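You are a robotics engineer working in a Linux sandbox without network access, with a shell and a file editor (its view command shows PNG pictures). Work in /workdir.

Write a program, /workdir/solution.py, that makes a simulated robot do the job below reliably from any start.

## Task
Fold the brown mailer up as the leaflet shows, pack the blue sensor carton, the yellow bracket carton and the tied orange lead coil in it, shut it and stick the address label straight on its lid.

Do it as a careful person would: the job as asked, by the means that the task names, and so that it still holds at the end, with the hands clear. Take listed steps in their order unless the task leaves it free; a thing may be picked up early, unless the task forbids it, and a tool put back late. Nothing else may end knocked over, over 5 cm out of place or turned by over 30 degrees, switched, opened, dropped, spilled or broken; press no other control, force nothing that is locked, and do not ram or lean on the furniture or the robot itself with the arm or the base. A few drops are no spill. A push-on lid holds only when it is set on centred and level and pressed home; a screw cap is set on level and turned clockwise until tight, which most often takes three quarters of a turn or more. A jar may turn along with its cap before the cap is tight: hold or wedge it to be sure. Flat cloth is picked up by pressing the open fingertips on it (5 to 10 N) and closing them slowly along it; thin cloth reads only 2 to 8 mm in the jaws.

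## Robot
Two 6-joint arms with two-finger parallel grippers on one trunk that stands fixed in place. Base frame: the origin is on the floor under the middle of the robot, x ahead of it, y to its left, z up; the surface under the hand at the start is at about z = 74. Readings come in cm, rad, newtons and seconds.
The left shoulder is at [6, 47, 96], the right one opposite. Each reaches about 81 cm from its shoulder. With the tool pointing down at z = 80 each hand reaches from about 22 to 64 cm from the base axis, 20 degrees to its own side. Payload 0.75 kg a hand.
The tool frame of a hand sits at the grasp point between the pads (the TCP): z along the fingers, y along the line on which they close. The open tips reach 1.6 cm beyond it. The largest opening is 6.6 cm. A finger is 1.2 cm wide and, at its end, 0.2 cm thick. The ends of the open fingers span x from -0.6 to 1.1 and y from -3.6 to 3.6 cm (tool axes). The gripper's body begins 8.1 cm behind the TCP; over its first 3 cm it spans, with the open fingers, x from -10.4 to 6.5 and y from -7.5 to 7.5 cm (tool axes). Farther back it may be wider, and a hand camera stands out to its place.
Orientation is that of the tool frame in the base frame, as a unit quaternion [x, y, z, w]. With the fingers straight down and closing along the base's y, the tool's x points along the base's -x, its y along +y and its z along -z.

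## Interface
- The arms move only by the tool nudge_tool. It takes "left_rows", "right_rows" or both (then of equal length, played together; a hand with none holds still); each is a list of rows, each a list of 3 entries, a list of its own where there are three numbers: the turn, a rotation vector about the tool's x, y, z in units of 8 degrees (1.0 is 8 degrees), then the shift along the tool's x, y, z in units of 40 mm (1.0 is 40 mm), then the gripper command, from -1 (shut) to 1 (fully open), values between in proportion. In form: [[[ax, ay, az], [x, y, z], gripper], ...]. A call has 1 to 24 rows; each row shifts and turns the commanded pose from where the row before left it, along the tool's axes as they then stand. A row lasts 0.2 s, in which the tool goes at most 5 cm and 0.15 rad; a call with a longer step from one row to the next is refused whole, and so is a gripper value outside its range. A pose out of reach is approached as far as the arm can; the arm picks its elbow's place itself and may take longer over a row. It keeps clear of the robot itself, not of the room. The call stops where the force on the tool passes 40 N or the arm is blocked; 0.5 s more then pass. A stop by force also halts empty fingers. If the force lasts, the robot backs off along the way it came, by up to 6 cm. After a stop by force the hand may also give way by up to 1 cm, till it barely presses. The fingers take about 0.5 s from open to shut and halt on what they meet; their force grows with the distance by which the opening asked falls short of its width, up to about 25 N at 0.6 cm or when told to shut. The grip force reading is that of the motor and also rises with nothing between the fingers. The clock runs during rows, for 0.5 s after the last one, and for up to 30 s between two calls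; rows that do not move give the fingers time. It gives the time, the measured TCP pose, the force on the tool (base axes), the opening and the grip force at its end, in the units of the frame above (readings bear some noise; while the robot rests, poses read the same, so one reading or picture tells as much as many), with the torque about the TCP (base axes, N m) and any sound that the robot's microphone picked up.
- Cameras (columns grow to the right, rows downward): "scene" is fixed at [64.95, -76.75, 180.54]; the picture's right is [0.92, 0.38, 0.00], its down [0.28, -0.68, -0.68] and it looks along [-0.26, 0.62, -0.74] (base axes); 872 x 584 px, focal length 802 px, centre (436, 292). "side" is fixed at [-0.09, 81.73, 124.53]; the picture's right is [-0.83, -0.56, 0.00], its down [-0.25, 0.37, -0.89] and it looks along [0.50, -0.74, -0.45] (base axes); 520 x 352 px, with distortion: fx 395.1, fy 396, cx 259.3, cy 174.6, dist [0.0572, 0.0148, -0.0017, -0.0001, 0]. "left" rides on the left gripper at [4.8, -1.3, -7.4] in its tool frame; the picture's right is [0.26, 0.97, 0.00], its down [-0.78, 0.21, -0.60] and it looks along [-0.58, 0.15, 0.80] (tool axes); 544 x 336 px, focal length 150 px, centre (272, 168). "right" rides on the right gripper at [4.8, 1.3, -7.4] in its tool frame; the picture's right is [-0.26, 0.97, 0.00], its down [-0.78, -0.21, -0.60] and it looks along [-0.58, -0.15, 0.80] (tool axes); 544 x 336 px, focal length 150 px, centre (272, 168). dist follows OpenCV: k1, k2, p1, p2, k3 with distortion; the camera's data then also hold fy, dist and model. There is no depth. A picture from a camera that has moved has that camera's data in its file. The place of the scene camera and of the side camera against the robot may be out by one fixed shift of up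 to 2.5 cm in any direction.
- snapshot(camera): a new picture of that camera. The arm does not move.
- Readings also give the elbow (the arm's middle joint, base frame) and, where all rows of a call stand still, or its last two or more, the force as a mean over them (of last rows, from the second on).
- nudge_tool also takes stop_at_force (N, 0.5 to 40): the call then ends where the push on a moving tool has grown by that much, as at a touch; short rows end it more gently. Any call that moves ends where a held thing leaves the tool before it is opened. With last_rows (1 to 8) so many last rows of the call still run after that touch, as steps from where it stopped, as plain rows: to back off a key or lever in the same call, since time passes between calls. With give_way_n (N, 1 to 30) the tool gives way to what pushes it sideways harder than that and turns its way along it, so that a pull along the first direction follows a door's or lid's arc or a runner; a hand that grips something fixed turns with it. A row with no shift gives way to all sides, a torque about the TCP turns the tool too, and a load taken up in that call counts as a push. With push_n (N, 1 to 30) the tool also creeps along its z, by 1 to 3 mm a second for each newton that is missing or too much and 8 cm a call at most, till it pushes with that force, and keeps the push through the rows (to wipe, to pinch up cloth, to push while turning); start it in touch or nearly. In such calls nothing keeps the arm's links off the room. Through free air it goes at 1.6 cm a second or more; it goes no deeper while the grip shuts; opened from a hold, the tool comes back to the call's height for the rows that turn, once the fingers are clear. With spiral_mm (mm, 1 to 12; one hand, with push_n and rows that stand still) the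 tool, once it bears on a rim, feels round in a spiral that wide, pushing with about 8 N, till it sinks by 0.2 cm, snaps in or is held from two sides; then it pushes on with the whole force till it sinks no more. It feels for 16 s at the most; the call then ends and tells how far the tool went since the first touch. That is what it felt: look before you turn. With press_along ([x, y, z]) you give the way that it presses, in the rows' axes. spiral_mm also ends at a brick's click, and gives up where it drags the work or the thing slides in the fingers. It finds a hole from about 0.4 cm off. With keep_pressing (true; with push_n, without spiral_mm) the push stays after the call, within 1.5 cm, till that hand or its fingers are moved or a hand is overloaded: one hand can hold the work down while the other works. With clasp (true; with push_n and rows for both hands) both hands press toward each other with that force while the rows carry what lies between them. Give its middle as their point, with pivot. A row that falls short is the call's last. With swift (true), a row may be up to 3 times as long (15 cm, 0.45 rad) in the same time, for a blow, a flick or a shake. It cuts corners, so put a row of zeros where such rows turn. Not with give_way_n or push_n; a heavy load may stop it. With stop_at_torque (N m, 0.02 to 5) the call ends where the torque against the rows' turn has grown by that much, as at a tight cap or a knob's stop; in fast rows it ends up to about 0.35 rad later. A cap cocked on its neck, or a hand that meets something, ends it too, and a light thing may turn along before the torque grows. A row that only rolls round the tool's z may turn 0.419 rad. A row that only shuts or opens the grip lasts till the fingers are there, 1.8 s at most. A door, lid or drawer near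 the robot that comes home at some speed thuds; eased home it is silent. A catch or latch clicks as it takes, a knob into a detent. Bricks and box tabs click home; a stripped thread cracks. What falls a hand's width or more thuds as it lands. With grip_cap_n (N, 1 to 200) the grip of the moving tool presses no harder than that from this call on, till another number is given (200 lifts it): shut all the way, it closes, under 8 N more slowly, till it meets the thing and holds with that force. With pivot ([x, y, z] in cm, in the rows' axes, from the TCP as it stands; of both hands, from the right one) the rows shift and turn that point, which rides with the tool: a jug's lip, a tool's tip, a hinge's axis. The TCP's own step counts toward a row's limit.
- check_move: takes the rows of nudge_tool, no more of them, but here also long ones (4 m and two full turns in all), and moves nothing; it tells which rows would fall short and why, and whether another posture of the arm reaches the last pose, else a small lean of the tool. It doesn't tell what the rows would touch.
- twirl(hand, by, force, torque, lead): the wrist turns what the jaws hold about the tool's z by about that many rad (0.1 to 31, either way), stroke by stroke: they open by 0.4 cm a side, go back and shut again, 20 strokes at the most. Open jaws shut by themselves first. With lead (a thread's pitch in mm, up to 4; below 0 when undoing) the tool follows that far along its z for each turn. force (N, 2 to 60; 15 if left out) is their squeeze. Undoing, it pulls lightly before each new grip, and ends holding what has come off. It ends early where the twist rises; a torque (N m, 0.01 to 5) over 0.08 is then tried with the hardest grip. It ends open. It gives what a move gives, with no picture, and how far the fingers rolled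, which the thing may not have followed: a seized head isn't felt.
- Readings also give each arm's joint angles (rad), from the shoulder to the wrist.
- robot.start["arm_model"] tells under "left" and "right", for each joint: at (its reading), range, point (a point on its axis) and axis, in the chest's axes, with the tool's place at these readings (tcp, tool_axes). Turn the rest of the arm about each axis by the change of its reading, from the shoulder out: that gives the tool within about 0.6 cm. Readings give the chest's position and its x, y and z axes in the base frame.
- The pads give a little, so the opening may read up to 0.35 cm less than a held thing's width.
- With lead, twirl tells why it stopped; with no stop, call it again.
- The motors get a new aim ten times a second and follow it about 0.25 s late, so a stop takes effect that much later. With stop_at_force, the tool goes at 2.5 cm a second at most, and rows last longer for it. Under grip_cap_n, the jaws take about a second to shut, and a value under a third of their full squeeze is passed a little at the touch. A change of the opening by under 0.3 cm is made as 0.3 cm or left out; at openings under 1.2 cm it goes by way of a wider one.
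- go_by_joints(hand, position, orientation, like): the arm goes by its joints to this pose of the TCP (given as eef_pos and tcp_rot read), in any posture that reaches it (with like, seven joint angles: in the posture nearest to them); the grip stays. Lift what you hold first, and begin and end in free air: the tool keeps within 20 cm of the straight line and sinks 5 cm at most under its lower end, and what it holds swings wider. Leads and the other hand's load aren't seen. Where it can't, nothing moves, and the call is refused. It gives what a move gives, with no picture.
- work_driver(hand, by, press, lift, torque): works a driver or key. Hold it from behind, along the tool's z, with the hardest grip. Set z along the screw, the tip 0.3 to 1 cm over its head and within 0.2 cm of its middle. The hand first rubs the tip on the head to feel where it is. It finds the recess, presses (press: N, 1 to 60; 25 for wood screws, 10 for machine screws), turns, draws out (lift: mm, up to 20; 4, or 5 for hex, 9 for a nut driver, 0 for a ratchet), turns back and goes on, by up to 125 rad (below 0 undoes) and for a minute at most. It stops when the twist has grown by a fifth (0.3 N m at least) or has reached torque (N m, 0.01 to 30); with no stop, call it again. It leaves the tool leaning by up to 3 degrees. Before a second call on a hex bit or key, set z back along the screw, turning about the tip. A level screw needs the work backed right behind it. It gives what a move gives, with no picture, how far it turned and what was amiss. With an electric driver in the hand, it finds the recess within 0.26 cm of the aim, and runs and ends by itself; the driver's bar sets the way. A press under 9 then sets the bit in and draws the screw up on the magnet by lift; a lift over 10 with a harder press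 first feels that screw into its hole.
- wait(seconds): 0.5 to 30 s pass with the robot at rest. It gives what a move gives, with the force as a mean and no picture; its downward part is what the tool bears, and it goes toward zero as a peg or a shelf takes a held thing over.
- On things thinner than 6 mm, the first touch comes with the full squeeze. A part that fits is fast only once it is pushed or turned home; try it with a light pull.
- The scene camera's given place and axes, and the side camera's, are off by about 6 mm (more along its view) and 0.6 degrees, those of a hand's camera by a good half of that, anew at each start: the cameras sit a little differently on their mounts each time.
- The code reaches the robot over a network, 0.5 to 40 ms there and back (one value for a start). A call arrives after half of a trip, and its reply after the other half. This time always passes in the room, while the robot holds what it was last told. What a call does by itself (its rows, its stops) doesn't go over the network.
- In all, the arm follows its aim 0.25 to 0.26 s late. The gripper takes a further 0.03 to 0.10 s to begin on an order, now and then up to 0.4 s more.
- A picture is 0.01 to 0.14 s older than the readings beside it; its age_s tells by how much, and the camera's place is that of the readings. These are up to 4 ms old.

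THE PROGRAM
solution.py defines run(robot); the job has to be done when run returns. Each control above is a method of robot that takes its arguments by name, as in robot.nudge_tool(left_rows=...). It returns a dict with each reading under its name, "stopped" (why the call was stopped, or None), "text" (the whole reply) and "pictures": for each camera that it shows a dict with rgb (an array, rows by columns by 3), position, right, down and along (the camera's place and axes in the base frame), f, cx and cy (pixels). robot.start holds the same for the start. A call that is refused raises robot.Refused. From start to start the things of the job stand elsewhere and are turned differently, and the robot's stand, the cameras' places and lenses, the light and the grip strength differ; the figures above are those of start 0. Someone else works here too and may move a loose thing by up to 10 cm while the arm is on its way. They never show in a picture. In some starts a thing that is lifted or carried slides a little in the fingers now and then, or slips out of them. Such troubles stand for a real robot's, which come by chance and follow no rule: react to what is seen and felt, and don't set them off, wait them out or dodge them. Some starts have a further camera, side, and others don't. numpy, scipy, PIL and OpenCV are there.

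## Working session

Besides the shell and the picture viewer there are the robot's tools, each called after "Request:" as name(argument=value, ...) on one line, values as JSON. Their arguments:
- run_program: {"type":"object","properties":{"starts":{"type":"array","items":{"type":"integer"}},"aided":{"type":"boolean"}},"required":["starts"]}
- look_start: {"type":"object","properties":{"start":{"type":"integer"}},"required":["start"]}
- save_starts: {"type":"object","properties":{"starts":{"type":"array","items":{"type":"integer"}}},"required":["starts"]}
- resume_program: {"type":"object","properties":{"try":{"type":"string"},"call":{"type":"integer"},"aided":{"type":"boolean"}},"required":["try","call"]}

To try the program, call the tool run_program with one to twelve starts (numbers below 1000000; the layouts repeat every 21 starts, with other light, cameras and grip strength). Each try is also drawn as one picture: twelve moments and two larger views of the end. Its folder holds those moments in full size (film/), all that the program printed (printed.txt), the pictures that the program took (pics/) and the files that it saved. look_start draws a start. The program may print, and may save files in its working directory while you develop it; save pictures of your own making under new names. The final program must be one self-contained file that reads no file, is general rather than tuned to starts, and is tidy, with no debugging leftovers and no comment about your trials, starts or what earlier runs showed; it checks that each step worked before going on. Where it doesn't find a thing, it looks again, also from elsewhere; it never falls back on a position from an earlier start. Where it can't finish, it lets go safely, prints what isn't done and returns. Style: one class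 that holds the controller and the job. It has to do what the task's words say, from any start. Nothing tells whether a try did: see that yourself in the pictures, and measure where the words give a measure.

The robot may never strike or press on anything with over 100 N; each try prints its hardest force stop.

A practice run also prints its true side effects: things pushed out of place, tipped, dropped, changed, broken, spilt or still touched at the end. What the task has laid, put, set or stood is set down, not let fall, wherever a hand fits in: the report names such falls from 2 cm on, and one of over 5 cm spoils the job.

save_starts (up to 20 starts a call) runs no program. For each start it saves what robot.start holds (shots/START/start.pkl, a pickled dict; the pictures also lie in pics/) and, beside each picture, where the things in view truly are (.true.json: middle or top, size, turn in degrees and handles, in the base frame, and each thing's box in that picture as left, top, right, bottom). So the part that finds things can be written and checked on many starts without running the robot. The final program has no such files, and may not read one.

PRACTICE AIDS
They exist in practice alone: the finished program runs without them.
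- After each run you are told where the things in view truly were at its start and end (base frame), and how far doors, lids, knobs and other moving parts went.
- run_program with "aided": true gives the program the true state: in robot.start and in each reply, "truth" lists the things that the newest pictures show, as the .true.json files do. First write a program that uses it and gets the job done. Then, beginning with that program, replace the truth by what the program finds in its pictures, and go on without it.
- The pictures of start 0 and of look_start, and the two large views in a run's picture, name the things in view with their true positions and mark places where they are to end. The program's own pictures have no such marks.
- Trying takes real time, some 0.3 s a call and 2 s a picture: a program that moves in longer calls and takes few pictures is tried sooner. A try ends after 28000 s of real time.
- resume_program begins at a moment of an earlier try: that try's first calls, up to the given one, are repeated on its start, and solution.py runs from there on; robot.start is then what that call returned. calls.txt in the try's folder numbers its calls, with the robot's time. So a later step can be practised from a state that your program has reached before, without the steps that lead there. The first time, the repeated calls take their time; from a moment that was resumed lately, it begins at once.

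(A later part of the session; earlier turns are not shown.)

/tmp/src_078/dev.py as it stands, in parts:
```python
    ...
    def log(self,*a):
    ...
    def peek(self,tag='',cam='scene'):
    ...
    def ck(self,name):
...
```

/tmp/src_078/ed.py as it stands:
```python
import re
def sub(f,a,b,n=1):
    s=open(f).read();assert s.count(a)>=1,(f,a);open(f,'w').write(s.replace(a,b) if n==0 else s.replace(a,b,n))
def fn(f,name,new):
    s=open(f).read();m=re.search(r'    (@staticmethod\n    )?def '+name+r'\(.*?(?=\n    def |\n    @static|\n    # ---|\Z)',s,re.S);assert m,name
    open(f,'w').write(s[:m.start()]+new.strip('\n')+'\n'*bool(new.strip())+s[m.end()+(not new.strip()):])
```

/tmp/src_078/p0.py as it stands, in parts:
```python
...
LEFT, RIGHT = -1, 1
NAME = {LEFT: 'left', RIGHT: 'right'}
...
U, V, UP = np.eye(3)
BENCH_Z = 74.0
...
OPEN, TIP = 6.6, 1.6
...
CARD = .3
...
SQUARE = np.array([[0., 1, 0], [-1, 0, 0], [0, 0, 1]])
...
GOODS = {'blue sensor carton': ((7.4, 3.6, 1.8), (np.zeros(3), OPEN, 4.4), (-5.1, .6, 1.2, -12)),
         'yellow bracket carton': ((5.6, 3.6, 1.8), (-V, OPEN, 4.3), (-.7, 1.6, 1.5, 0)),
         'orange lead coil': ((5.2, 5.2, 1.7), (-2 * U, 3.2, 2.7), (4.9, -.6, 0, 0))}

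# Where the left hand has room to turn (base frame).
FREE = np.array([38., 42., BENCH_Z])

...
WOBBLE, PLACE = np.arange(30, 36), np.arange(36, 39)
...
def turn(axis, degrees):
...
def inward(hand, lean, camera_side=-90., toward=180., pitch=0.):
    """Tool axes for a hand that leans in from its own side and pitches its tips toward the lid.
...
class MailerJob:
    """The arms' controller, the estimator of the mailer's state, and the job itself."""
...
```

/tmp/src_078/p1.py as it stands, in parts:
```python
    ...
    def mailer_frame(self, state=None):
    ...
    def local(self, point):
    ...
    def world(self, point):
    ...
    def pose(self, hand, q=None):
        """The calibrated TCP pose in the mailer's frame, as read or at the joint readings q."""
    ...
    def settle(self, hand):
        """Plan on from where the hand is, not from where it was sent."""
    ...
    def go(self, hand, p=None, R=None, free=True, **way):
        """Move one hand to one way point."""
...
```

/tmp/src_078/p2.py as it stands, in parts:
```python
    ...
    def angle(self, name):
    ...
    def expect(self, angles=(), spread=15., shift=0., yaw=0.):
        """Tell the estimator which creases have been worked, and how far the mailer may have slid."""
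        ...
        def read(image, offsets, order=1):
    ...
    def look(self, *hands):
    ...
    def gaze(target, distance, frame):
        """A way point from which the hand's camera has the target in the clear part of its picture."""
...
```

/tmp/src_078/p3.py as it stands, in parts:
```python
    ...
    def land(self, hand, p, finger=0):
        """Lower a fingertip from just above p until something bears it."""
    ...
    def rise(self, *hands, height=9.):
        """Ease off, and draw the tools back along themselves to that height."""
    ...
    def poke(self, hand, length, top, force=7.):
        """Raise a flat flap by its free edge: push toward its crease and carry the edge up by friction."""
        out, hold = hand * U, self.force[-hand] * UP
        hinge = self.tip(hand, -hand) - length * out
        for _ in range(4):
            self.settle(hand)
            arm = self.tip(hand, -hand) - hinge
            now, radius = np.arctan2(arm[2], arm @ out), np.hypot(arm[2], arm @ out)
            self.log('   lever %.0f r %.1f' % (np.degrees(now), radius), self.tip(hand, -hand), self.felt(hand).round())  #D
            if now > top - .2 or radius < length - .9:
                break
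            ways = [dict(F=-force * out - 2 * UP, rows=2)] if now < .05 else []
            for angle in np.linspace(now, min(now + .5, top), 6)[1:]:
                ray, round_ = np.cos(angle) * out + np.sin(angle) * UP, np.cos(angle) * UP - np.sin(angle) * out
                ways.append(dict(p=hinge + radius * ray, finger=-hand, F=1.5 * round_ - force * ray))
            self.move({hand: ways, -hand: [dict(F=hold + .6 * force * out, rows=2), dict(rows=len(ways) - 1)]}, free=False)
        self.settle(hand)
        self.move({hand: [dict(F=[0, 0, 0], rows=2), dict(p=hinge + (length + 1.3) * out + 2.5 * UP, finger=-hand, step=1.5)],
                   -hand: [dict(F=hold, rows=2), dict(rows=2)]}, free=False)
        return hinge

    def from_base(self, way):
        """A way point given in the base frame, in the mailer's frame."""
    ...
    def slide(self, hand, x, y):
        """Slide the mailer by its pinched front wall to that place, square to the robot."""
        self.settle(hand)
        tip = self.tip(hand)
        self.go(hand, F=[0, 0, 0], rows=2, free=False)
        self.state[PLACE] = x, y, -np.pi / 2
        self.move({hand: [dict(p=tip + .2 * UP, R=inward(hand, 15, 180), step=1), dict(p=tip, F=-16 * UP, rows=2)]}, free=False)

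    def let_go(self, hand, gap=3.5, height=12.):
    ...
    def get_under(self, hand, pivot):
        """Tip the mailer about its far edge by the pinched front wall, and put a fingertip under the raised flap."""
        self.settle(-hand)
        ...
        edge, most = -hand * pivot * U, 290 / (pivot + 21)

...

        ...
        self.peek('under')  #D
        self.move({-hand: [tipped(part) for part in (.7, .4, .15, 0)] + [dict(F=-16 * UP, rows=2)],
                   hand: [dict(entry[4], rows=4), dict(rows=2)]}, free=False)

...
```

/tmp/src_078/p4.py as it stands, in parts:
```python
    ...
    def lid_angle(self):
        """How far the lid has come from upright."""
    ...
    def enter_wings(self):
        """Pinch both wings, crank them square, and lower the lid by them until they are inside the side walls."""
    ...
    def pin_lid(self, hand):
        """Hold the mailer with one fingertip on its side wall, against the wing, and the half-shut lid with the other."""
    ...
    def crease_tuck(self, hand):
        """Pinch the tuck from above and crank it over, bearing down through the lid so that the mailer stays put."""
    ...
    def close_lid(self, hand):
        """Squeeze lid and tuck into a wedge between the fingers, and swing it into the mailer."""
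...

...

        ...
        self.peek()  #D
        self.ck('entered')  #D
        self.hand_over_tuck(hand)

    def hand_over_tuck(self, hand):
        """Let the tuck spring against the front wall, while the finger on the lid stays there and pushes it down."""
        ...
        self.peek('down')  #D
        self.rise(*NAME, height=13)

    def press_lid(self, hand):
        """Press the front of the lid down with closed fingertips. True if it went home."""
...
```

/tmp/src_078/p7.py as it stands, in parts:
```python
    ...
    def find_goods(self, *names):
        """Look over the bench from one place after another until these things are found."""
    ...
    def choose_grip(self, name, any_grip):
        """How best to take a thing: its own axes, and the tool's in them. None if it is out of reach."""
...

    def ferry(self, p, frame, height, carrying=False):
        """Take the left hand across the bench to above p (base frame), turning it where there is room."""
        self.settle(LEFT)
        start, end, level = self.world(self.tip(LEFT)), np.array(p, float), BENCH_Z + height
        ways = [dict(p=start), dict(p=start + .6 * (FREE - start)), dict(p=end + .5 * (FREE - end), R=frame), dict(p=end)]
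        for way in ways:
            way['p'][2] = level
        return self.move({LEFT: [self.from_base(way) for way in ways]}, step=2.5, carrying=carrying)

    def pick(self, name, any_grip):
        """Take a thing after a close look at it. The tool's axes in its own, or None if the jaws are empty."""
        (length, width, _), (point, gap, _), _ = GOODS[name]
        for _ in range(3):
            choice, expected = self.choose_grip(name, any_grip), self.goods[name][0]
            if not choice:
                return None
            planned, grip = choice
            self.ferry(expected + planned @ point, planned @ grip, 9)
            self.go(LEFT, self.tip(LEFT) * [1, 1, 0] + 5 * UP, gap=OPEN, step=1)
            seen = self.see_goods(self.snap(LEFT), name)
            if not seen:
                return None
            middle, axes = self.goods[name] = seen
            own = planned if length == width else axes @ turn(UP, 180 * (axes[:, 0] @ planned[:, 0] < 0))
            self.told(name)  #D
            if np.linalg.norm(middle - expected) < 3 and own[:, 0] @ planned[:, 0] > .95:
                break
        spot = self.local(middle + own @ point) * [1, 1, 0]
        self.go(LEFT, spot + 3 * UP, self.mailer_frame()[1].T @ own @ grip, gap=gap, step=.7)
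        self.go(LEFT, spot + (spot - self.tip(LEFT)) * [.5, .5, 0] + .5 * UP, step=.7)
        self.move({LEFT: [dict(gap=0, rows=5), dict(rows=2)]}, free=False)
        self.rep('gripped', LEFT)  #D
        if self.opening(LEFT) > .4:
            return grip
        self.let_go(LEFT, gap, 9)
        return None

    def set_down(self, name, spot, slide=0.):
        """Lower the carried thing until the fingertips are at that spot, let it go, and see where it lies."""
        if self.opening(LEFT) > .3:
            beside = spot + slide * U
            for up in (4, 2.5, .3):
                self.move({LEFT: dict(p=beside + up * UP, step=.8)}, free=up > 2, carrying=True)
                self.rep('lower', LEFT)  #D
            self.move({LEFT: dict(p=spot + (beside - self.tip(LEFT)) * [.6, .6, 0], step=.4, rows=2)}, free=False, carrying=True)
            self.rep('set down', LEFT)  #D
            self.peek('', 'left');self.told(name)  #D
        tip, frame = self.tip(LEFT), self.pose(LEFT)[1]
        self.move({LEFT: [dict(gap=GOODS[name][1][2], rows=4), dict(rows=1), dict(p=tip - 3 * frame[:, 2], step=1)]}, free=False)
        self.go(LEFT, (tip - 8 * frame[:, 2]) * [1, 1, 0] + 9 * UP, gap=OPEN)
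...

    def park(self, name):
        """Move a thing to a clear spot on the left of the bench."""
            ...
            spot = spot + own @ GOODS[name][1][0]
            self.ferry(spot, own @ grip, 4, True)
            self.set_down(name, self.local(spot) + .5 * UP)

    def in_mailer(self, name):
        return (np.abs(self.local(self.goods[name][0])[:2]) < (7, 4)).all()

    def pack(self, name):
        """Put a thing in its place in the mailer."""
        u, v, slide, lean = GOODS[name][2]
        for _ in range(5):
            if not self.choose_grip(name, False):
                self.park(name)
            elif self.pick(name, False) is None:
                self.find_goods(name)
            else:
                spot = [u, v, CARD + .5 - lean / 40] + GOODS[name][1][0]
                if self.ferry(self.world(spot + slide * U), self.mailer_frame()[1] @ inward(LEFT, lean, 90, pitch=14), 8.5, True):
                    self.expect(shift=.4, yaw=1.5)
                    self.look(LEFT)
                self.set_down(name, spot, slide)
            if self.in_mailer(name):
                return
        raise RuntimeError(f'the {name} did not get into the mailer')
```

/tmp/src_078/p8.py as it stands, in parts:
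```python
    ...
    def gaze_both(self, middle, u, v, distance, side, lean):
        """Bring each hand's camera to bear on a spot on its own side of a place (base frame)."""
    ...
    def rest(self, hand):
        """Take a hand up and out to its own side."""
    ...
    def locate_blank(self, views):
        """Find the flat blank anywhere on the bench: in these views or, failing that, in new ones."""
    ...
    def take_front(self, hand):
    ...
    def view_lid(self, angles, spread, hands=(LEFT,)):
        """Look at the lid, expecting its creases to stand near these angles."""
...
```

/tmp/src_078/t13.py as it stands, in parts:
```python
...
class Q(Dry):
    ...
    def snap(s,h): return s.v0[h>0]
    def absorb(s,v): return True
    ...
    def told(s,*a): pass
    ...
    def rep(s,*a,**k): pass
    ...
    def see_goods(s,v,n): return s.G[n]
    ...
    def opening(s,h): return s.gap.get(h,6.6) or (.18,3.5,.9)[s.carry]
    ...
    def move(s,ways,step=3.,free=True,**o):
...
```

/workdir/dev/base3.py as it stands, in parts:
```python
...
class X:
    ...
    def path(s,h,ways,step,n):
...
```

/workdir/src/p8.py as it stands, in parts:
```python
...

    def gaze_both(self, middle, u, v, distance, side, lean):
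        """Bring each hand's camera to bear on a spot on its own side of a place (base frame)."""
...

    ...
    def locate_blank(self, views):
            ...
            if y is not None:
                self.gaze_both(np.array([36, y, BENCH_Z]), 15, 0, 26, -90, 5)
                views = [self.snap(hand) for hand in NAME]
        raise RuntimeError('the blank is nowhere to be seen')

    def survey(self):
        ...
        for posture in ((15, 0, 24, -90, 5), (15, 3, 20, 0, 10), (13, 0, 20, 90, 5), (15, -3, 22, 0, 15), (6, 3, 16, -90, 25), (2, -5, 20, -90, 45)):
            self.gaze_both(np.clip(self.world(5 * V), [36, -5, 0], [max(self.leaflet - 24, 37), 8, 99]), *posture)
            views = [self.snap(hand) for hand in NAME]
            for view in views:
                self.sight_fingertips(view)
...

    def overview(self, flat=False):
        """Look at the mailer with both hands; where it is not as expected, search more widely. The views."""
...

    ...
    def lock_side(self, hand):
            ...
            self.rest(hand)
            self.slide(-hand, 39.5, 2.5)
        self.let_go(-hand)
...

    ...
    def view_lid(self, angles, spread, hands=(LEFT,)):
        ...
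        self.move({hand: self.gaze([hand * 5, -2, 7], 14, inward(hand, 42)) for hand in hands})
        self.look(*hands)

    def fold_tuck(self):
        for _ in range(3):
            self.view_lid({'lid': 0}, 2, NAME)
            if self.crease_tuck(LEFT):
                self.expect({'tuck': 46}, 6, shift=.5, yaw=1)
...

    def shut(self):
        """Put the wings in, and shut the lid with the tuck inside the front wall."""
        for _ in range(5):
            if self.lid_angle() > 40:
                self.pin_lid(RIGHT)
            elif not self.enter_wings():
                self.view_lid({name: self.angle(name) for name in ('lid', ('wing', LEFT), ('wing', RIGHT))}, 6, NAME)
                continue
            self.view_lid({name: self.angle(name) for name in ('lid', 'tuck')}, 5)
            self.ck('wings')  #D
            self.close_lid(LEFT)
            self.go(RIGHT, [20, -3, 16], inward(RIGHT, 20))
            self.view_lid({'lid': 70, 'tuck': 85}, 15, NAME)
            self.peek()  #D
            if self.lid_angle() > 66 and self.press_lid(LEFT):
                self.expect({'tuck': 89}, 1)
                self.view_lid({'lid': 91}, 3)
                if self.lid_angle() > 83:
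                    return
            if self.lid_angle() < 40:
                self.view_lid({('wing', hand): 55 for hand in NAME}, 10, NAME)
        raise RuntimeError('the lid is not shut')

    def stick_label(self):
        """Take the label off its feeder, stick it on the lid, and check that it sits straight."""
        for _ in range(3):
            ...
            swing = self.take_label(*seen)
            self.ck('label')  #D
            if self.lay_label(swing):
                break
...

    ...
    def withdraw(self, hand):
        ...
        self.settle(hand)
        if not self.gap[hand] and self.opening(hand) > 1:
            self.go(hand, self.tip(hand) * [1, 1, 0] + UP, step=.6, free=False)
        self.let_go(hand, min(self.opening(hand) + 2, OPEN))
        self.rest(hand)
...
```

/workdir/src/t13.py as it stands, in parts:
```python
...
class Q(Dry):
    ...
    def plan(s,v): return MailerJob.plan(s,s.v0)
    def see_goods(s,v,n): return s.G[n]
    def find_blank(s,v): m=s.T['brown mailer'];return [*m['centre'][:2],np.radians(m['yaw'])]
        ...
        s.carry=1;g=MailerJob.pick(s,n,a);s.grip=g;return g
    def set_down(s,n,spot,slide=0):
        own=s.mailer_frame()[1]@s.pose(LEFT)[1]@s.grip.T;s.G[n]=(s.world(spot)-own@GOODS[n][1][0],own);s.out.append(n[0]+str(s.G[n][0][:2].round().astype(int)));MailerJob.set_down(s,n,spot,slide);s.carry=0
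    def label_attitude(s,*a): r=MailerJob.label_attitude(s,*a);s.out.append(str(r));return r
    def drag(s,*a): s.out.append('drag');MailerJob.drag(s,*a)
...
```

```bash
cd /workdir/src; python3 - <<'E'
from ed import *
sub('p0.py',"(4.9, -.6, 0, 0))}","(4.6, -1.3, 0, 0))}")
sub('p0.py',"# Where the left hand has room to turn (base frame).\nFREE = np.array([38., 42., BENCH_Z])",
 "# Where the left hand has room to turn, and where both hands reach all of the folded mailer (base frame).\nFREE, HANDY = np.array([38., 42., BENCH_Z]), np.array([39.5, 2.5])")
fn('p7.py','ferry','''
    def ferry(self, p, frame, height, carrying=False):
        """Take the left hand across the bench to that height above p (base frame), turning it where there is room."""
        self.settle(LEFT)
        start, end = self.world(self.tip(LEFT)), np.array(p, float)
        first = min(height, 5) if carrying and start[2] < BENCH_Z + 3 else height
        ways = [dict(p=start), dict(p=start + .6 * (FREE - start)), dict(p=end + .5 * (FREE - end), R=frame), dict(p=end)]
        for way, level in zip(ways, (first, first, height, height)):
            way['p'][2] = BENCH_Z + level
        return self.move({LEFT: [self.from_base(way) for way in ways]}, step=2.5, carrying=carrying)

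    def room(self, name, point):
        """How far a point (base frame) lies from the goods other than that one."""
        return min(np.linalg.norm(np.maximum(np.abs((point - middle) @ axes)[:2] - np.divide(GOODS[other][0][1::-1], 2), 0))
                   for other, (middle, axes) in self.goods.items() if other != name)

    def shove(self, name, goal=None):
        """Drag a thing under the closed fingertips: to that place (base frame), or else to where it has more room."""
        middle, axes = self.goods[name]
        if goal is None:
            goal = max((middle + 4.5 * turn(UP, bearing) @ U for bearing in range(0, 360, 20)),
                       key=lambda end: min(self.room(name, end), 8) - np.linalg.norm(end - FREE) / 5)
        top = self.local(middle) + GOODS[name][0][2] / 2 * UP
        self.rise(LEFT, height=6)
        self.move({LEFT: [dict(p=top + 5 * UP, gap=0), dict(p=top + .7 * UP, step=1)]})
        self.land(LEFT, top)
        self.move({LEFT: [dict(F=-5 * UP, rows=2), dict(p=self.tip(LEFT) + (goal - middle) @ self.mailer_frame()[1], step=.5)]}, free=False)
        self.rise(LEFT)
        self.log('shoved', name, middle, goal)  #D
        self.goods[name] = goal, axes
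''')
fn('p7.py','pick','''
    def pick(self, name, any_grip):
        """Take a thing after a close look at it. The tool's axes in its own, or None if the jaws are empty."""
        (length, width, _), (point, gap, _), _ = GOODS[name]
        for _ in range(7):
            choice, expected = self.choose_grip(name, any_grip), self.goods[name][0]
            if not choice:
                return None
            planned, grip = choice
            self.ferry(expected + planned @ point, planned @ grip, 9)
            self.go(LEFT, self.tip(LEFT) * [1, 1, 0] + 5 * UP, gap=OPEN, step=1)
            seen = self.see_goods(self.snap(LEFT), name)
            if not seen:
                return None
            middle, axes = self.goods[name] = seen
            own = planned if length == width else axes @ turn(UP, 180 * (axes[:, 0] @ planned[:, 0] < 0))
            self.told(name)  #D
            if np.linalg.norm(middle - expected) > 1.2 or own[:, 0] @ planned[:, 0] < .95:
                continue
            spot = self.local(middle + own @ point) * [1, 1, 0]
            if min(self.room(name, middle + own @ (point + side * gap / 2 * U)) for side in NAME) > 1.1:
                self.go(LEFT, spot + 3 * UP, self.mailer_frame()[1].T @ own @ grip, gap=gap, step=.7)
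                if self.descend(spot + .5 * UP, (1.4, .6, 0))[2] < 1.05:
                    self.move({LEFT: [dict(gap=0, rows=5), dict(rows=2)]}, free=False)
                    self.rep('gripped', LEFT)  #D
                    if self.opening(LEFT) > .4:
                        return grip
                    self.let_go(LEFT, gap, 9)
                    continue
            self.shove(name)
        return None

    def descend(self, spot, heights):
        """Lower the left hand toward a spot, through these heights above it, until it is held up. Where it got to."""
        correction, last = np.zeros(3), self.pose(LEFT, self.aim[LEFT])
        miss = last[0] + TIP * last[1][:, 2] - self.tip(LEFT)
        for height in heights:
            correction += miss * [.6, .6, 0]
            self.move({LEFT: dict(p=spot + correction + height * UP, step=.8)}, free=False, carrying=True)
            miss = spot + height * UP - self.tip(LEFT)
            self.rep('lower', LEFT)  #D
            if miss[2] < -.5:
                break
        return spot + correction - min(miss[2] - height + .3, 0) * UP
''')
fn('p7.py','set_down','''
    def set_down(self, spot, slide=0.):
        """Lower the carried thing until it rests, and slide it left to that spot. False if it is held up high above."""
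        if self.opening(LEFT) < .3:
            return True
        above = self.tip(LEFT)[2] - spot[2]
        reached = self.descend(spot + slide * U, [height for height in (6.5, 5, 4, 2.6, 1.7, 1, .3) if height < max(above, .4)])
        if reached[2] > spot[2] + 3.5:
            return False
        self.move({LEFT: dict(p=reached - slide * U, step=.4, rows=2)}, free=False, carrying=True)
        self.rep('set down', LEFT)  #D
        return True

    def release(self, name):
        """Let a thing go, and see where it lies."""
        self.peek('', 'left');self.told(name)  #D
        tip, frame = self.tip(LEFT), self.pose(LEFT)[1]
        self.move({LEFT: [dict(gap=GOODS[name][1][2], rows=4), dict(rows=1), dict(p=tip - 3 * frame[:, 2], step=1)]}, free=False)
        self.go(LEFT, (tip - 8 * frame[:, 2]) * [1, 1, 0] + 9 * UP, gap=OPEN)
        seen = self.see_goods(self.snap(LEFT), name)
        if seen:
            self.goods[name] = seen
            self.told(name)  #D
        else:
            self.find_goods(name)
''')
sub('p7.py',"""            self.ferry(spot, own @ grip, 4, True)
            self.set_down(name, self.local(spot) + .5 * UP)
""","""            self.ferry(spot, own @ grip, 4.5, True)
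            self.set_down(self.local(spot) + .5 * UP)
            self.release(name)
""")
fn('p7.py','in_mailer','''
    def stow(self, name, spot, slide, frame):
        """Carry a thing over the mailer, see how it sits in the jaws, and set it down with the fingertips at that spot."""
        for _ in range(3):
            self.ferry(self.world(spot + slide * U), self.mailer_frame()[1] @ frame, 9.5, True)
            if self.opening(LEFT) < .3:
                return
            self.expect(shift=.4, yaw=1.5)
            view = self.snap(LEFT)
            if self.absorb(view):
                tip = self.tip(LEFT)
                held = self.see_goods(view, name, tip[2] - .5)
                astray = self.local(held[0]) + GOODS[name][1][0] - tip if held else np.zeros(3)
                self.log('   astray', astray)  #D
                if self.set_down(spot - np.clip(astray, -3, 3) * [1, 1, 0], slide):
                    return
            self.ferry(FREE, self.mailer_frame()[1] @ frame, 9.5, True)
            self.overview([RIGHT])
            self.rest(RIGHT)
        raise RuntimeError(f'the {name} could not be lowered into the mailer')
''')
fn('p7.py','pack','''
    def pack(self, name):
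        """Put a thing in its place in the mailer, clear of the side walls, where the lid's wings go."""
        (length, width, _), (point, *_), (u, v, slide, lean) = GOODS[name]
        frame = inward(LEFT, lean, 90, pitch=14)
        for _ in range(7):
            middle, axes = self.local(self.goods[name][0]), self.mailer_frame()[1].T @ self.goods[name][1]
            if abs(middle[0]) < 8.5 and abs(middle[1]) < 5:
                excess = abs(middle[0]) + (np.abs(axes[0, :2]) @ [width, length] if length > width else width) / 2 - 7.9
                if excess > 0:
                    self.ferry(self.goods[name][0], self.mailer_frame()[1] @ inward(LEFT, 0, 90, pitch=20), 9.5)
                    self.shove(name, self.world(middle - np.sign(middle[0]) * (excess + .7) * U))
                return
            if not self.choose_grip(name, False):
                self.park(name)
            elif self.pick(name, False) is None:
                self.find_goods(name)
            else:
                self.stow(name, [u, v, CARD + .5 - lean / 40] + point, slide, frame)
                self.release(name)
        raise RuntimeError(f'the {name} did not get into the mailer')
''')
fn('p8.py','gaze_both','''
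    def gaze_at(self, middle, u, v, distance, side, lean, hands=(LEFT, RIGHT)):
        """Bring each hand's camera to bear on a spot on its own side of a place (base frame). Their views."""
        self.move({hand: self.from_base(self.gaze(middle + SQUARE @ [hand * u, v, 0], distance, SQUARE @ inward(hand, lean, side)))
                   for hand in hands})
        return [self.snap(hand) for hand in hands]
''')
sub('p8.py',"""                self.gaze_both(np.array([36, y, BENCH_Z]), 15, 0, 26, -90, 5)
                views = [self.snap(hand) for hand in NAME]
""","""                views = self.gaze_at(np.array([36, y, BENCH_Z]), 15, 0, 26, -90, 5)
""")
sub('p8.py',"""            self.gaze_both(np.clip(self.world(5 * V), [36, -5, 0], [max(self.leaflet - 24, 37), 8, 99]), *posture)
            views = [self.snap(hand) for hand in NAME]
""","""            views = self.gaze_at(np.clip(self.world(5 * V), [36, -5, 0], [max(self.leaflet - 24, 37), 8, 99]), *posture)
""")
fn('p8.py','overview','''
    def overview(self, hands=(LEFT, RIGHT), flat=False):
        """Look at the mailer with these hands; where it is not as expected, search more widely. The views."""
        for attempt in range(4):
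            views = self.gaze_at(self.world(4 * V * flat + 2 * UP), 9, -4 - 2 * flat, 15 + 5 * min(attempt, 2), -90, 40, hands)
            if sum([self.absorb(view) for view in views]) >= (1 if attempt else len(hands)):
                return views
            if flat:
                self.locate_blank(views)
            else:
                self.expect(shift=1 + 2.5 * attempt, yaw=3 + 5 * attempt)
        raise RuntimeError('the mailer is not where it should be')
''')
sub('p8.py',"self.slide(-hand, 39.5, 2.5)","self.slide(-hand, *HANDY)")
sub('p8.py',"""        self.look(*hands)

    def fold_tuck(self):
        for _ in range(3):
            self.view_lid({'lid': 0}, 2, NAME)
""","""        if not self.look(*hands):
            self.overview(hands)

    def fold_tuck(self):
        """Crease the tuck; a mailer that has strayed is first slid back."""
        for _ in range(4):
            self.view_lid({'lid': 0}, 2, NAME)
            if (np.abs(self.state[PLACE] - [*HANDY, -np.pi / 2]) > (2.5, 3, .12)).any():
                hand = LEFT if self.state[PLACE[1]] > -2 else RIGHT
                self.rest(-hand)
                self.take_front(hand)
                self.slide(hand, *HANDY)
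                self.let_go(hand)
                continue
""")
fn('p8.py','shut','''
    def shut(self):
        """Put the wings in, and shut the lid with the tuck inside the front wall."""
        for _ in range(5):
            if self.lid_angle() < 74:
                if self.lid_angle() > 40:
                    self.pin_lid(RIGHT)
                elif not self.enter_wings():
                    self.view_lid({name: self.angle(name) for name in ('lid', ('wing', LEFT), ('wing', RIGHT))}, 6, NAME)
                    continue
                self.view_lid({name: self.angle(name) for name in ('lid', 'tuck')}, 5)
                self.ck('wings')  #D
                self.close_lid(LEFT)
                self.view_lid({'lid': 70, 'tuck': 85}, 15, NAME)
                self.peek()  #D
            if self.lid_angle() > 66:
                home = self.press_lid(LEFT)
                self.expect({'tuck': 89}, 1)
                self.view_lid({'lid': 91 if home else self.lid_angle()}, 3)
                if home and self.lid_angle() > 79:
                    return
            if self.lid_angle() < 40:
                self.view_lid({('wing', hand): 55 for hand in NAME}, 10, NAME)
        raise RuntimeError('the lid is not shut')
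''')
sub('p8.py',"""            self.ck('label')  #D
""","""            self.view_lid({}, 0)
            self.ck('label')  #D
""")
sub('p8.py',"""        if not self.gap[hand] and self.opening(hand) > 1:
            self.go(hand, self.tip(hand) * [1, 1, 0] + UP, step=.6, free=False)
""","""        if hand == LEFT and not self.gap[hand] and self.opening(hand) > 1:
            self.set_down(self.tip(hand) * [1, 1, 0] + .5 * UP)
""")
sub('p4.py',"""        self.ck('entered')  #D
        self.hand_over_tuck(hand)""","""        self.ck('entered')  #D
        self.rise(-hand, height=10)
        self.hand_over_tuck(hand)""")
sub('p4.py',"""        self.rise(*NAME, height=13)
""","""        self.rise(hand, height=13)
""")
sub('p3.py',"dict(p=tip + .2 * UP, R=inward(hand, 15, 180), step=1), dict(p=tip, F=-16 * UP, rows=2)]","dict(p=tip + .2 * UP, R=inward(hand, 15, 180, pitch=2), step=1), dict(p=tip, F=-16 * UP, rows=2)]")
sub('p3.py',"[dict(F=-16 * UP, rows=2)],\n                   hand:","[dict(F=-16 * UP - 2 * V, rows=2)],\n                   hand:")
sub('t13.py',"""    def set_down(s,n,spot,slide=0):
        own=s.mailer_frame()[1]@s.pose(LEFT)[1]@s.grip.T;s.G[n]=(s.world(spot)-own@GOODS[n][1][0],own);s.out.append(n[0]+str(s.G[n][0][:2].round().astype(int)));MailerJob.set_down(s,n,spot,slide);s.carry=0""",
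"""    def release(s,n):
        own=s.mailer_frame()[1]@s.pose(LEFT)[1]@s.grip.T;s.G[n]=(s.world(s.tip(LEFT))-own@GOODS[n][1][0],own);s.out.append(n[0]+str(s.G[n][0][:2].round().astype(int)));MailerJob.release(s,n);s.carry=0
    def shove(s,n,g=None): MailerJob.shove(s,n,g);s.G[n]=s.goods[n];s.out.append('shove '+n[0])""")
sub('t13.py',"def see_goods(s,v,n): return s.G[n]","def see_goods(s,v,n,l=0): return None if l else s.G[n]")
E
grep -n gaze_both *.py; python3 mk.py xj.py; time python3 t13.py "range(21)"
```

```text
p8.py:4:    def gaze_both(self, middle, u, v, distance, side, lean):
p8.py:23:                self.gaze_both(np.array([36, y, BENCH_Z]), 15, 0, 26, -90, 5)
p8.py:33:            self.gaze_both(np.clip(self.world(5 * V), [36, -5, 0], [max(self.leaflet - 24, 37), 8, 99]), *posture)
p8.py:49:            self.gaze_both(self.world(4 * V * flat + 2 * UP), 9, -4 - 2 * flat, 15 + 5 * attempt, -90, 40)
0 21.0 62 o[42 48] drag drag drag b[40  8] y[41  3] o[39 -2] (55, 0)
1 19.5 64 b[41 48] o[55 48] y[48 56] drag b[40  8] y[41  3] o[39 -2] (55, 15)
2 17.5 64 y[38 49] b[41 59] o[33 66] drag b[40  8] y[41  3] o[39 -2] (37, 0)
3 21.5 63 b[44 48] y[33 48] o[48 58] drag drag b[40  8] y[41  3] o[39 -2] (43, 8)
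4 19.5 66 o[42 48] b[33 54] y[49 56] drag drag b[40  8] y[41  3] o[39 -2] (31, 15)
5 26.5 72 y[44 48] o[34 48] drag drag b[40  8] y[41  3] o[39 -2] (55, 15)
6 19.0 68 o[36 48] b[42 56] y[33 60] drag b[40  8] y[41  3] o[39 -2] (43, 15)
7 22.5 68 b[45 48] y[34 48] o[47 58] drag b[40  8] y[41  3] o[39 -2] (55, 0)
8 27.5 72 b[36 48] y[40 58] o[46 48] drag drag drag b[40  8] y[41  3] o[39 -2] (55, 8)
9 21.5 64 o[33 48] y[44 48] b[38 57] drag b[40  8] y[41  3] o[39 -2] (55, 0)
10 20.0 66 y[42 48] o[33 54] drag drag drag b[40  8] y[41  3] o[39 -2] (28, -8)
11 22.0 73 y[35 48] o[44 52] drag drag b[40  8] y[41  3] o[39 -2] (55, 0)
12 27.0 76 b[36 48] y[46 52] o[37 59] drag b[40  8] y[41  3] o[39 -2] (55, 8)
13 17.5 63 y[35 48] b[43 55] drag b[40  8] y[41  3] o[39 -2] (55, -8)
14 18.4 68 o[40 48] y[44 58] drag b[40  8] y[41  3] o[39 -2] (55, 15)
15 18.5 59 b[33 48] y[54 48] drag b[40  8] y[41  3] o[39 -2] (46, 0)
16 21.5 71 o[40 48] y[33 56] b[42 62] drag drag b[40  8] y[41  3] o[39 -2] (55, 0)
17 22.5 67 y[45 48] o[34 48] drag b[40  8] y[41  3] o[39 -2] (55, 8)
18 20.0 67 o[44 48] y[33 48] b[38 57] drag drag b[40  8] y[41  3] o[39 -2] (55, -8)
19 28.0 73 b[40 48] y[43 58] o[34 55] drag drag drag b[40  8] y[41  3] o[39 -2] (55, 0)
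20 22.8 66 b[36 48] y[46 48] drag b[40  8] y[41  3] o[39 -2] (34, 8)  File "<stdin>", line 190
    ""","""        if not self.look(*hands):
        ^^^^^^^^^^^^^^^^^^^^^^^^^^^^^^^^^^^^
SyntaxError: invalid syntax. Perhaps you forgot a comma?

real	0m19.174s
user	0m19.122s
sys	0m0.121s
```

```bash
d=$(ls -dt /tmp/bash_jobs.*/* | sed -n 2p); ls -la $d
```

```text
total 164
drwxr-xr-x  9 agent agent  4096 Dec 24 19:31 .
drwxr-xr-x 22 root  root   4096 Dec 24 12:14 ..
-rwxr-xr-x  1 agent agent   281 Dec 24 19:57 L
-rwxr-xr-x  1 agent agent   354 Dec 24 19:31 S
drwxr-xr-x  2 agent agent  4096 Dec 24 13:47 dev
-rw-r--r--  1 agent agent   602 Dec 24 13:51 fits.py
-rw-r--r--  1 agent agent   644 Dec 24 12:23 geo.py
drwxr-xr-x  2 agent agent  4096 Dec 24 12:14 pics
drwxr-xr-x 96 agent agent  4096 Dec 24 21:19 runs
-rw-r--r--  1 agent agent  1525 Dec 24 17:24 sheet.py
drwxr-xr-x 23 agent agent  4096 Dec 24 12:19 shots
-rw-r--r--  1 agent agent 95554 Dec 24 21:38 solution.py
drwxr-xr-x  2 agent agent  4096 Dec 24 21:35 src
drwxr-xr-x  3 agent agent  4096 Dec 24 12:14 start0
-rw-r--r--  1 agent agent   810 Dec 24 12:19 summ.py
-rw-r--r--  1 agent agent   321 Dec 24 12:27 t.py
-rw-r--r--  1 agent agent   583 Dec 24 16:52 txt.py
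drwxr-xr-x  2 agent agent  4096 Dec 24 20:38 v
```

```bash
cd /workdir/src; cat > /tmp/e1.py <<'E'
import sys;sys.path.insert(0,'/workdir/src')
from ed import *
sub('p0.py',"(4.9, -.6, 0, 0))}","(4.6, -1.3, 0, 0))}")
sub('p0.py',"# Where the left hand has room to turn (base frame).\nFREE = np.array([38., 42., BENCH_Z])",
 "# Where the left hand has room to turn, and where both hands reach all of the folded mailer (base frame).\nFREE, HANDY = np.array([38., 42., BENCH_Z]), np.array([39.5, 2.5])")
fn('p7.py','ferry','''
    def ferry(self, p, frame, height, carrying=False):
        """Take the left hand across the bench to that height above p (base frame), turning it where there is room."""
        self.settle(LEFT)
        start, end = self.world(self.tip(LEFT)), np.array(p, float)
        first = min(height, 5) if start[2] < BENCH_Z + 3 else height
        ways = [dict(p=start), dict(p=start + .6 * (FREE - start)), dict(p=end + .5 * (FREE - end), R=frame), dict(p=end)]
        for way, level in zip(ways, (first, first, height, height)):
            way['p'][2] = BENCH_Z + level
        self.move({LEFT: [self.from_base(way) for way in ways]}, step=2.5, carrying=carrying)

    def descend(self, spot, heights):
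        """Lower the left hand toward a spot, through these heights above it, until it is held up. Where to keep it."""
        point, frame = self.pose(LEFT, self.aim[LEFT])
        correction, miss = np.zeros(3), point + TIP * frame[:, 2] - self.tip(LEFT)
        for height in heights:
            correction += miss * [.6, .6, 0]
            self.move({LEFT: dict(p=spot + correction + height * UP, step=.8)}, free=False, carrying=True)
            miss = spot + height * UP - self.tip(LEFT)
            self.rep('lower', LEFT)  #D
            if miss[2] < -.5:
                return spot + correction + (height - miss[2] - .1) * UP
        return spot + correction

    def room(self, name, point):
        """How far a point (base frame) lies from the goods other than that one."""
        return min(np.linalg.norm(np.maximum(np.abs((point - middle) @ axes)[:2] - np.divide(GOODS[other][0][1::-1], 2), 0))
                   for other, (middle, axes) in self.goods.items() if other != name)

    def shove(self, name, goal=None):
        """Drag a thing under the closed fingertips: to that place (base frame), or else to where it has more room."""
        middle, axes = self.goods[name]
        if goal is None:
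            goal = max((middle + 4.5 * turn(UP, bearing) @ U for bearing in range(0, 360, 20)),
                       key=lambda end: min(self.room(name, end), 8) - np.linalg.norm(end - FREE) / 5)
        top = self.local(middle) + GOODS[name][0][2] / 2 * UP
        self.rise(LEFT, height=6)
        self.move({LEFT: [dict(p=top + 5 * UP, gap=0), dict(p=top + .7 * UP, step=1)]})
        self.land(LEFT, top)
        self.move({LEFT: [dict(F=-5 * UP, rows=2), dict(p=self.tip(LEFT) + (goal - middle) @ self.mailer_frame()[1], step=.5)]}, free=False)
        self.rise(LEFT)
        self.log('shoved', name, middle, goal)  #D
        self.goods[name] = goal, axes
''')
fn('p7.py','pick','''
    def pick(self, name, any_grip):
        """Take a thing after a close look at it. The tool's axes in its own, or None if the jaws are empty."""
        (length, width, _), (point, gap, _), _ = GOODS[name]
        for _ in range(7):
            choice, expected = self.choose_grip(name, any_grip), self.goods[name][0]
            if not choice:
                return None
            planned, grip = choice
            self.ferry(expected + planned @ point, planned @ grip, 9)
            self.go(LEFT, self.tip(LEFT) * [1, 1, 0] + 5 * UP, gap=OPEN, step=1)
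            seen = self.see_goods(self.snap(LEFT), name)
            if not seen:
                return None
            middle, axes = self.goods[name] = seen
            own = planned if length == width else axes @ turn(UP, 180 * (axes[:, 0] @ planned[:, 0] < 0))
            self.told(name)  #D
            if np.linalg.norm(middle - expected) > 1.2 or own[:, 0] @ planned[:, 0] < .95:
                continue
            spot = self.local(middle + own @ point) * [1, 1, 0]
            if min(self.room(name, middle + own @ (point + side * gap / 2 * U)) for side in NAME) > 1.1:
                self.go(LEFT, spot + 3 * UP, self.mailer_frame()[1].T @ own @ grip, gap=gap, step=.7)
                if self.descend(spot + .5 * UP, (.6, 0))[2] < 1:
                    self.move({LEFT: [dict(gap=0, rows=5), dict(rows=2)]}, free=False)
                    self.rep('gripped', LEFT)  #D
                    if self.opening(LEFT) > .4:
                        return grip
                    self.let_go(LEFT, gap, 9)
                    continue
            self.shove(name)
        return None
''')
fn('p7.py','set_down','''
    def set_down(self, spot, slide=0.):
        """Lower the carried thing until it rests, and slide it left to that spot. False if it is held up high above."""
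        if self.opening(LEFT) < .3:
            return True
        above = max(self.tip(LEFT)[2] - spot[2], .4)
        reached = self.descend(spot + slide * U, [height for height in (6.5, 5, 4, 2.6, 1.7, 1, .3) if height < above])
        if reached[2] > spot[2] + 3.5:
            return False
        self.move({LEFT: dict(p=reached - slide * U, step=.4, rows=2)}, free=False, carrying=True)
        self.rep('set down', LEFT)  #D
        return True

    def release(self, name):
        """Let a thing go, and see where it lies."""
        self.peek('', 'left');self.told(name)  #D
        tip, frame = self.tip(LEFT), self.pose(LEFT)[1]
        self.move({LEFT: [dict(gap=GOODS[name][1][2], rows=4), dict(rows=1), dict(p=tip - 3 * frame[:, 2], step=1)]}, free=False)
        self.go(LEFT, (tip - 8 * frame[:, 2]) * [1, 1, 0] + 9 * UP, gap=OPEN)
        seen = self.see_goods(self.snap(LEFT), name)
        if seen:
            self.goods[name] = seen
            self.told(name)  #D
        else:
            self.find_goods(name)
''')
sub('p7.py',"""            self.ferry(spot, own @ grip, 4, True)
            self.set_down(name, self.local(spot) + .5 * UP)
""","""            self.ferry(spot, own @ grip, 4.5, True)
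            self.set_down(self.local(spot) + .5 * UP)
            self.release(name)
""")
fn('p7.py','in_mailer','''
    def stow(self, name, spot, slide, frame):
        """Carry a thing over the mailer, see how it sits in the jaws, and set it down with the fingertips at that spot."""
        for _ in range(3):
            self.ferry(self.world(spot + slide * U), self.mailer_frame()[1] @ frame, 9.5, True)
            if self.opening(LEFT) < .3:
                return
            self.expect(shift=.4, yaw=1.5)
            view = self.snap(LEFT)
            if self.absorb(view):
                tip = self.tip(LEFT)
                held = self.see_goods(view, name, tip[2] - .5)
                astray = self.local(held[0]) + GOODS[name][1][0] - tip if held else np.zeros(3)
                self.log('   astray', astray)  #D
                if self.set_down(spot - np.clip(astray, -3, 3) * [1, 1, 0], slide):
                    return
            self.ferry(FREE, self.mailer_frame()[1] @ frame, 9.5, True)
            self.overview([RIGHT])
            self.rest(RIGHT)
        raise RuntimeError(f'the {name} could not be lowered into the mailer')
''')
fn('p7.py','pack','''
    def pack(self, name):
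        """Put a thing in its place in the mailer, clear of the side walls, where the lid's wings go."""
        (length, width, _), (point, *_), (u, v, slide, lean) = GOODS[name]
        for _ in range(7):
            middle, axes = self.local(self.goods[name][0]), self.mailer_frame()[1].T @ self.goods[name][1]
            if abs(middle[0]) < 8.5 and abs(middle[1]) < 5:
                excess = abs(middle[0]) + (np.abs(axes[0, :2]) @ [width, length] if length > width else width) / 2 - 7.9
                if excess > 0:
                    self.ferry(self.goods[name][0], self.mailer_frame()[1] @ inward(LEFT, 0, 90, pitch=20), 9.5)
                    self.shove(name, self.world(middle - np.sign(middle[0]) * (excess + .7) * U))
                return
            if not self.choose_grip(name, False):
                self.park(name)
            elif self.pick(name, False) is None:
                self.find_goods(name)
            else:
                self.stow(name, [u, v, CARD + .5 - lean / 40] + point, slide, inward(LEFT, lean, 90, pitch=14))
                self.release(name)
        raise RuntimeError(f'the {name} did not get into the mailer')
''')
fn('p8.py','gaze_both','''
    def gaze_at(self, middle, u, v, distance, side, lean, hands=(LEFT, RIGHT)):
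        """Bring each hand's camera to bear on a spot on its own side of a place (base frame). Their views."""
        self.move({hand: self.from_base(self.gaze(middle + SQUARE @ [hand * u, v, 0], distance, SQUARE @ inward(hand, lean, side)))
                   for hand in hands})
        return [self.snap(hand) for hand in hands]
''')
sub('p8.py',"""                self.gaze_both(np.array([36, y, BENCH_Z]), 15, 0, 26, -90, 5)
                views = [self.snap(hand) for hand in NAME]
""","""                views = self.gaze_at(np.array([36, y, BENCH_Z]), 15, 0, 26, -90, 5)
""")
sub('p8.py',"""            self.gaze_both(np.clip(self.world(5 * V), [36, -5, 0], [max(self.leaflet - 24, 37), 8, 99]), *posture)
            views = [self.snap(hand) for hand in NAME]
""","""            views = self.gaze_at(np.clip(self.world(5 * V), [36, -5, 0], [max(self.leaflet - 24, 37), 8, 99]), *posture)
""")
fn('p8.py','overview','''
    def overview(self, hands=(LEFT, RIGHT), flat=False):
        """Look at the mailer with these hands; where it is not as expected, search more widely. The views."""
        for attempt in range(4):
            views = self.gaze_at(self.world(4 * V * flat + 2 * UP), 9, -4 - 2 * flat, 15 + 5 * min(attempt, 2), -90, 40, hands)
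            if sum([self.absorb(view) for view in views]) >= (1 if attempt else len(hands)):
                return views
            if flat:
                self.locate_blank(views)
            else:
                self.expect(shift=1 + 2.5 * attempt, yaw=3 + 5 * attempt)
        raise RuntimeError('the mailer is not where it should be')
''')
sub('p8.py',"self.slide(-hand, 39.5, 2.5)","self.slide(-hand, *HANDY)")
sub('p8.py',"        self.look(*hands)\n","        if not self.look(*hands):\n            self.overview(hands)\n")
sub('p8.py','''    def fold_tuck(self):
        for _ in range(3):
            self.view_lid({'lid': 0}, 2, NAME)
            if self.crease_tuck(LEFT):''','''    def fold_tuck(self):
        """Crease the tuck; a mailer that has strayed is first slid back."""
        for _ in range(4):
            self.view_lid({'lid': 0}, 2, NAME)
            if (np.abs(self.state[PLACE] - [*HANDY, -np.pi / 2]) > (2.5, 3, .12)).any():
                hand = LEFT if self.state[PLACE[1]] > -2 else RIGHT
                self.rest(-hand)
                self.take_front(hand)
                self.slide(hand, *HANDY)
                self.let_go(hand)
            elif self.crease_tuck(LEFT):''')
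fn('p8.py','shut','''
    def shut(self):
        """Put the wings in, and shut the lid with the tuck inside the front wall."""
        for _ in range(5):
            if self.lid_angle() < 74:
                if self.lid_angle() > 40:
                    self.pin_lid(RIGHT)
                elif not self.enter_wings():
                    self.view_lid({name: self.angle(name) for name in ('lid', ('wing', LEFT), ('wing', RIGHT))}, 6, NAME)
                    continue
                self.view_lid({name: self.angle(name) for name in ('lid', 'tuck')}, 5)
                self.ck('wings')  #D
                self.close_lid(LEFT)
                self.view_lid({'lid': 70, 'tuck': 85}, 15, NAME)
                self.peek()  #D
            if self.lid_angle() > 66:
                home = self.press_lid(LEFT)
                self.expect({'tuck': 89}, 1)
                self.view_lid({'lid': 91 if home else self.lid_angle()}, 3)
                if home and self.lid_angle() > 79:
                    return
            if self.lid_angle() < 40:
                self.view_lid({('wing', hand): 55 for hand in NAME}, 10, NAME)
        raise RuntimeError('the lid is not shut')
''')
sub('p8.py',"            self.ck('label')  #D\n","            self.view_lid({}, 0)\n            self.ck('label')  #D\n")
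sub('p8.py',"""        if not self.gap[hand] and self.opening(hand) > 1:
            self.go(hand, self.tip(hand) * [1, 1, 0] + UP, step=.6, free=False)
""","""        if hand == LEFT and not self.gap[hand] and self.opening(hand) > 1:
            self.set_down(self.tip(hand) * [1, 1, 0] + .5 * UP)
""")
sub('p4.py',"        self.hand_over_tuck(hand)\n","        self.rise(-hand, height=10)\n        self.hand_over_tuck(hand)\n")
sub('p4.py',"self.rise(*NAME, height=13)","self.rise(hand, height=13)")
sub('p3.py',"R=inward(hand, 15, 180), step=1), dict(p=tip, F","R=inward(hand, 15, 180, pitch=2), step=1), dict(p=tip, F")
sub('p3.py',"[dict(F=-16 * UP, rows=2)],\n                   hand:","[dict(F=-16 * UP - 2 * V, rows=2)],\n                   hand:")
s=open('t13.py').read();a=s.index('    def set_down');z=s.index('    def label_att')
open('t13.py','w').write(s[:a]+"""    def release(s,n):
        own=s.mailer_frame()[1]@s.pose(LEFT)[1]@s.grip.T;s.G[n]=(s.world(s.tip(LEFT))-own@GOODS[n][1][0],own);s.out.append(n[0]+str(s.G[n][0][:2].round().astype(int)));MailerJob.release(s,n);s.carry=0
    def shove(s,n,g=None): MailerJob.shove(s,n,g);s.G[n]=s.goods[n];s.out.append('shove '+n[0])
"""+s[z:])
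sub('t13.py',"def see_goods(s,v,n): return s.G[n]","def see_goods(s,v,n,l=0): return None if l else s.G[n]")
E
python3 /tmp/e1.py && python3 mk.py xj.py && python3 t13.py "range(21)" | grep -E 'FAIL|shove|^0 '
```

```text
0 21.0 62 o[43 48] drag drag drag b[40  8] y[41  3] o[38 -2] (55, 0)
```

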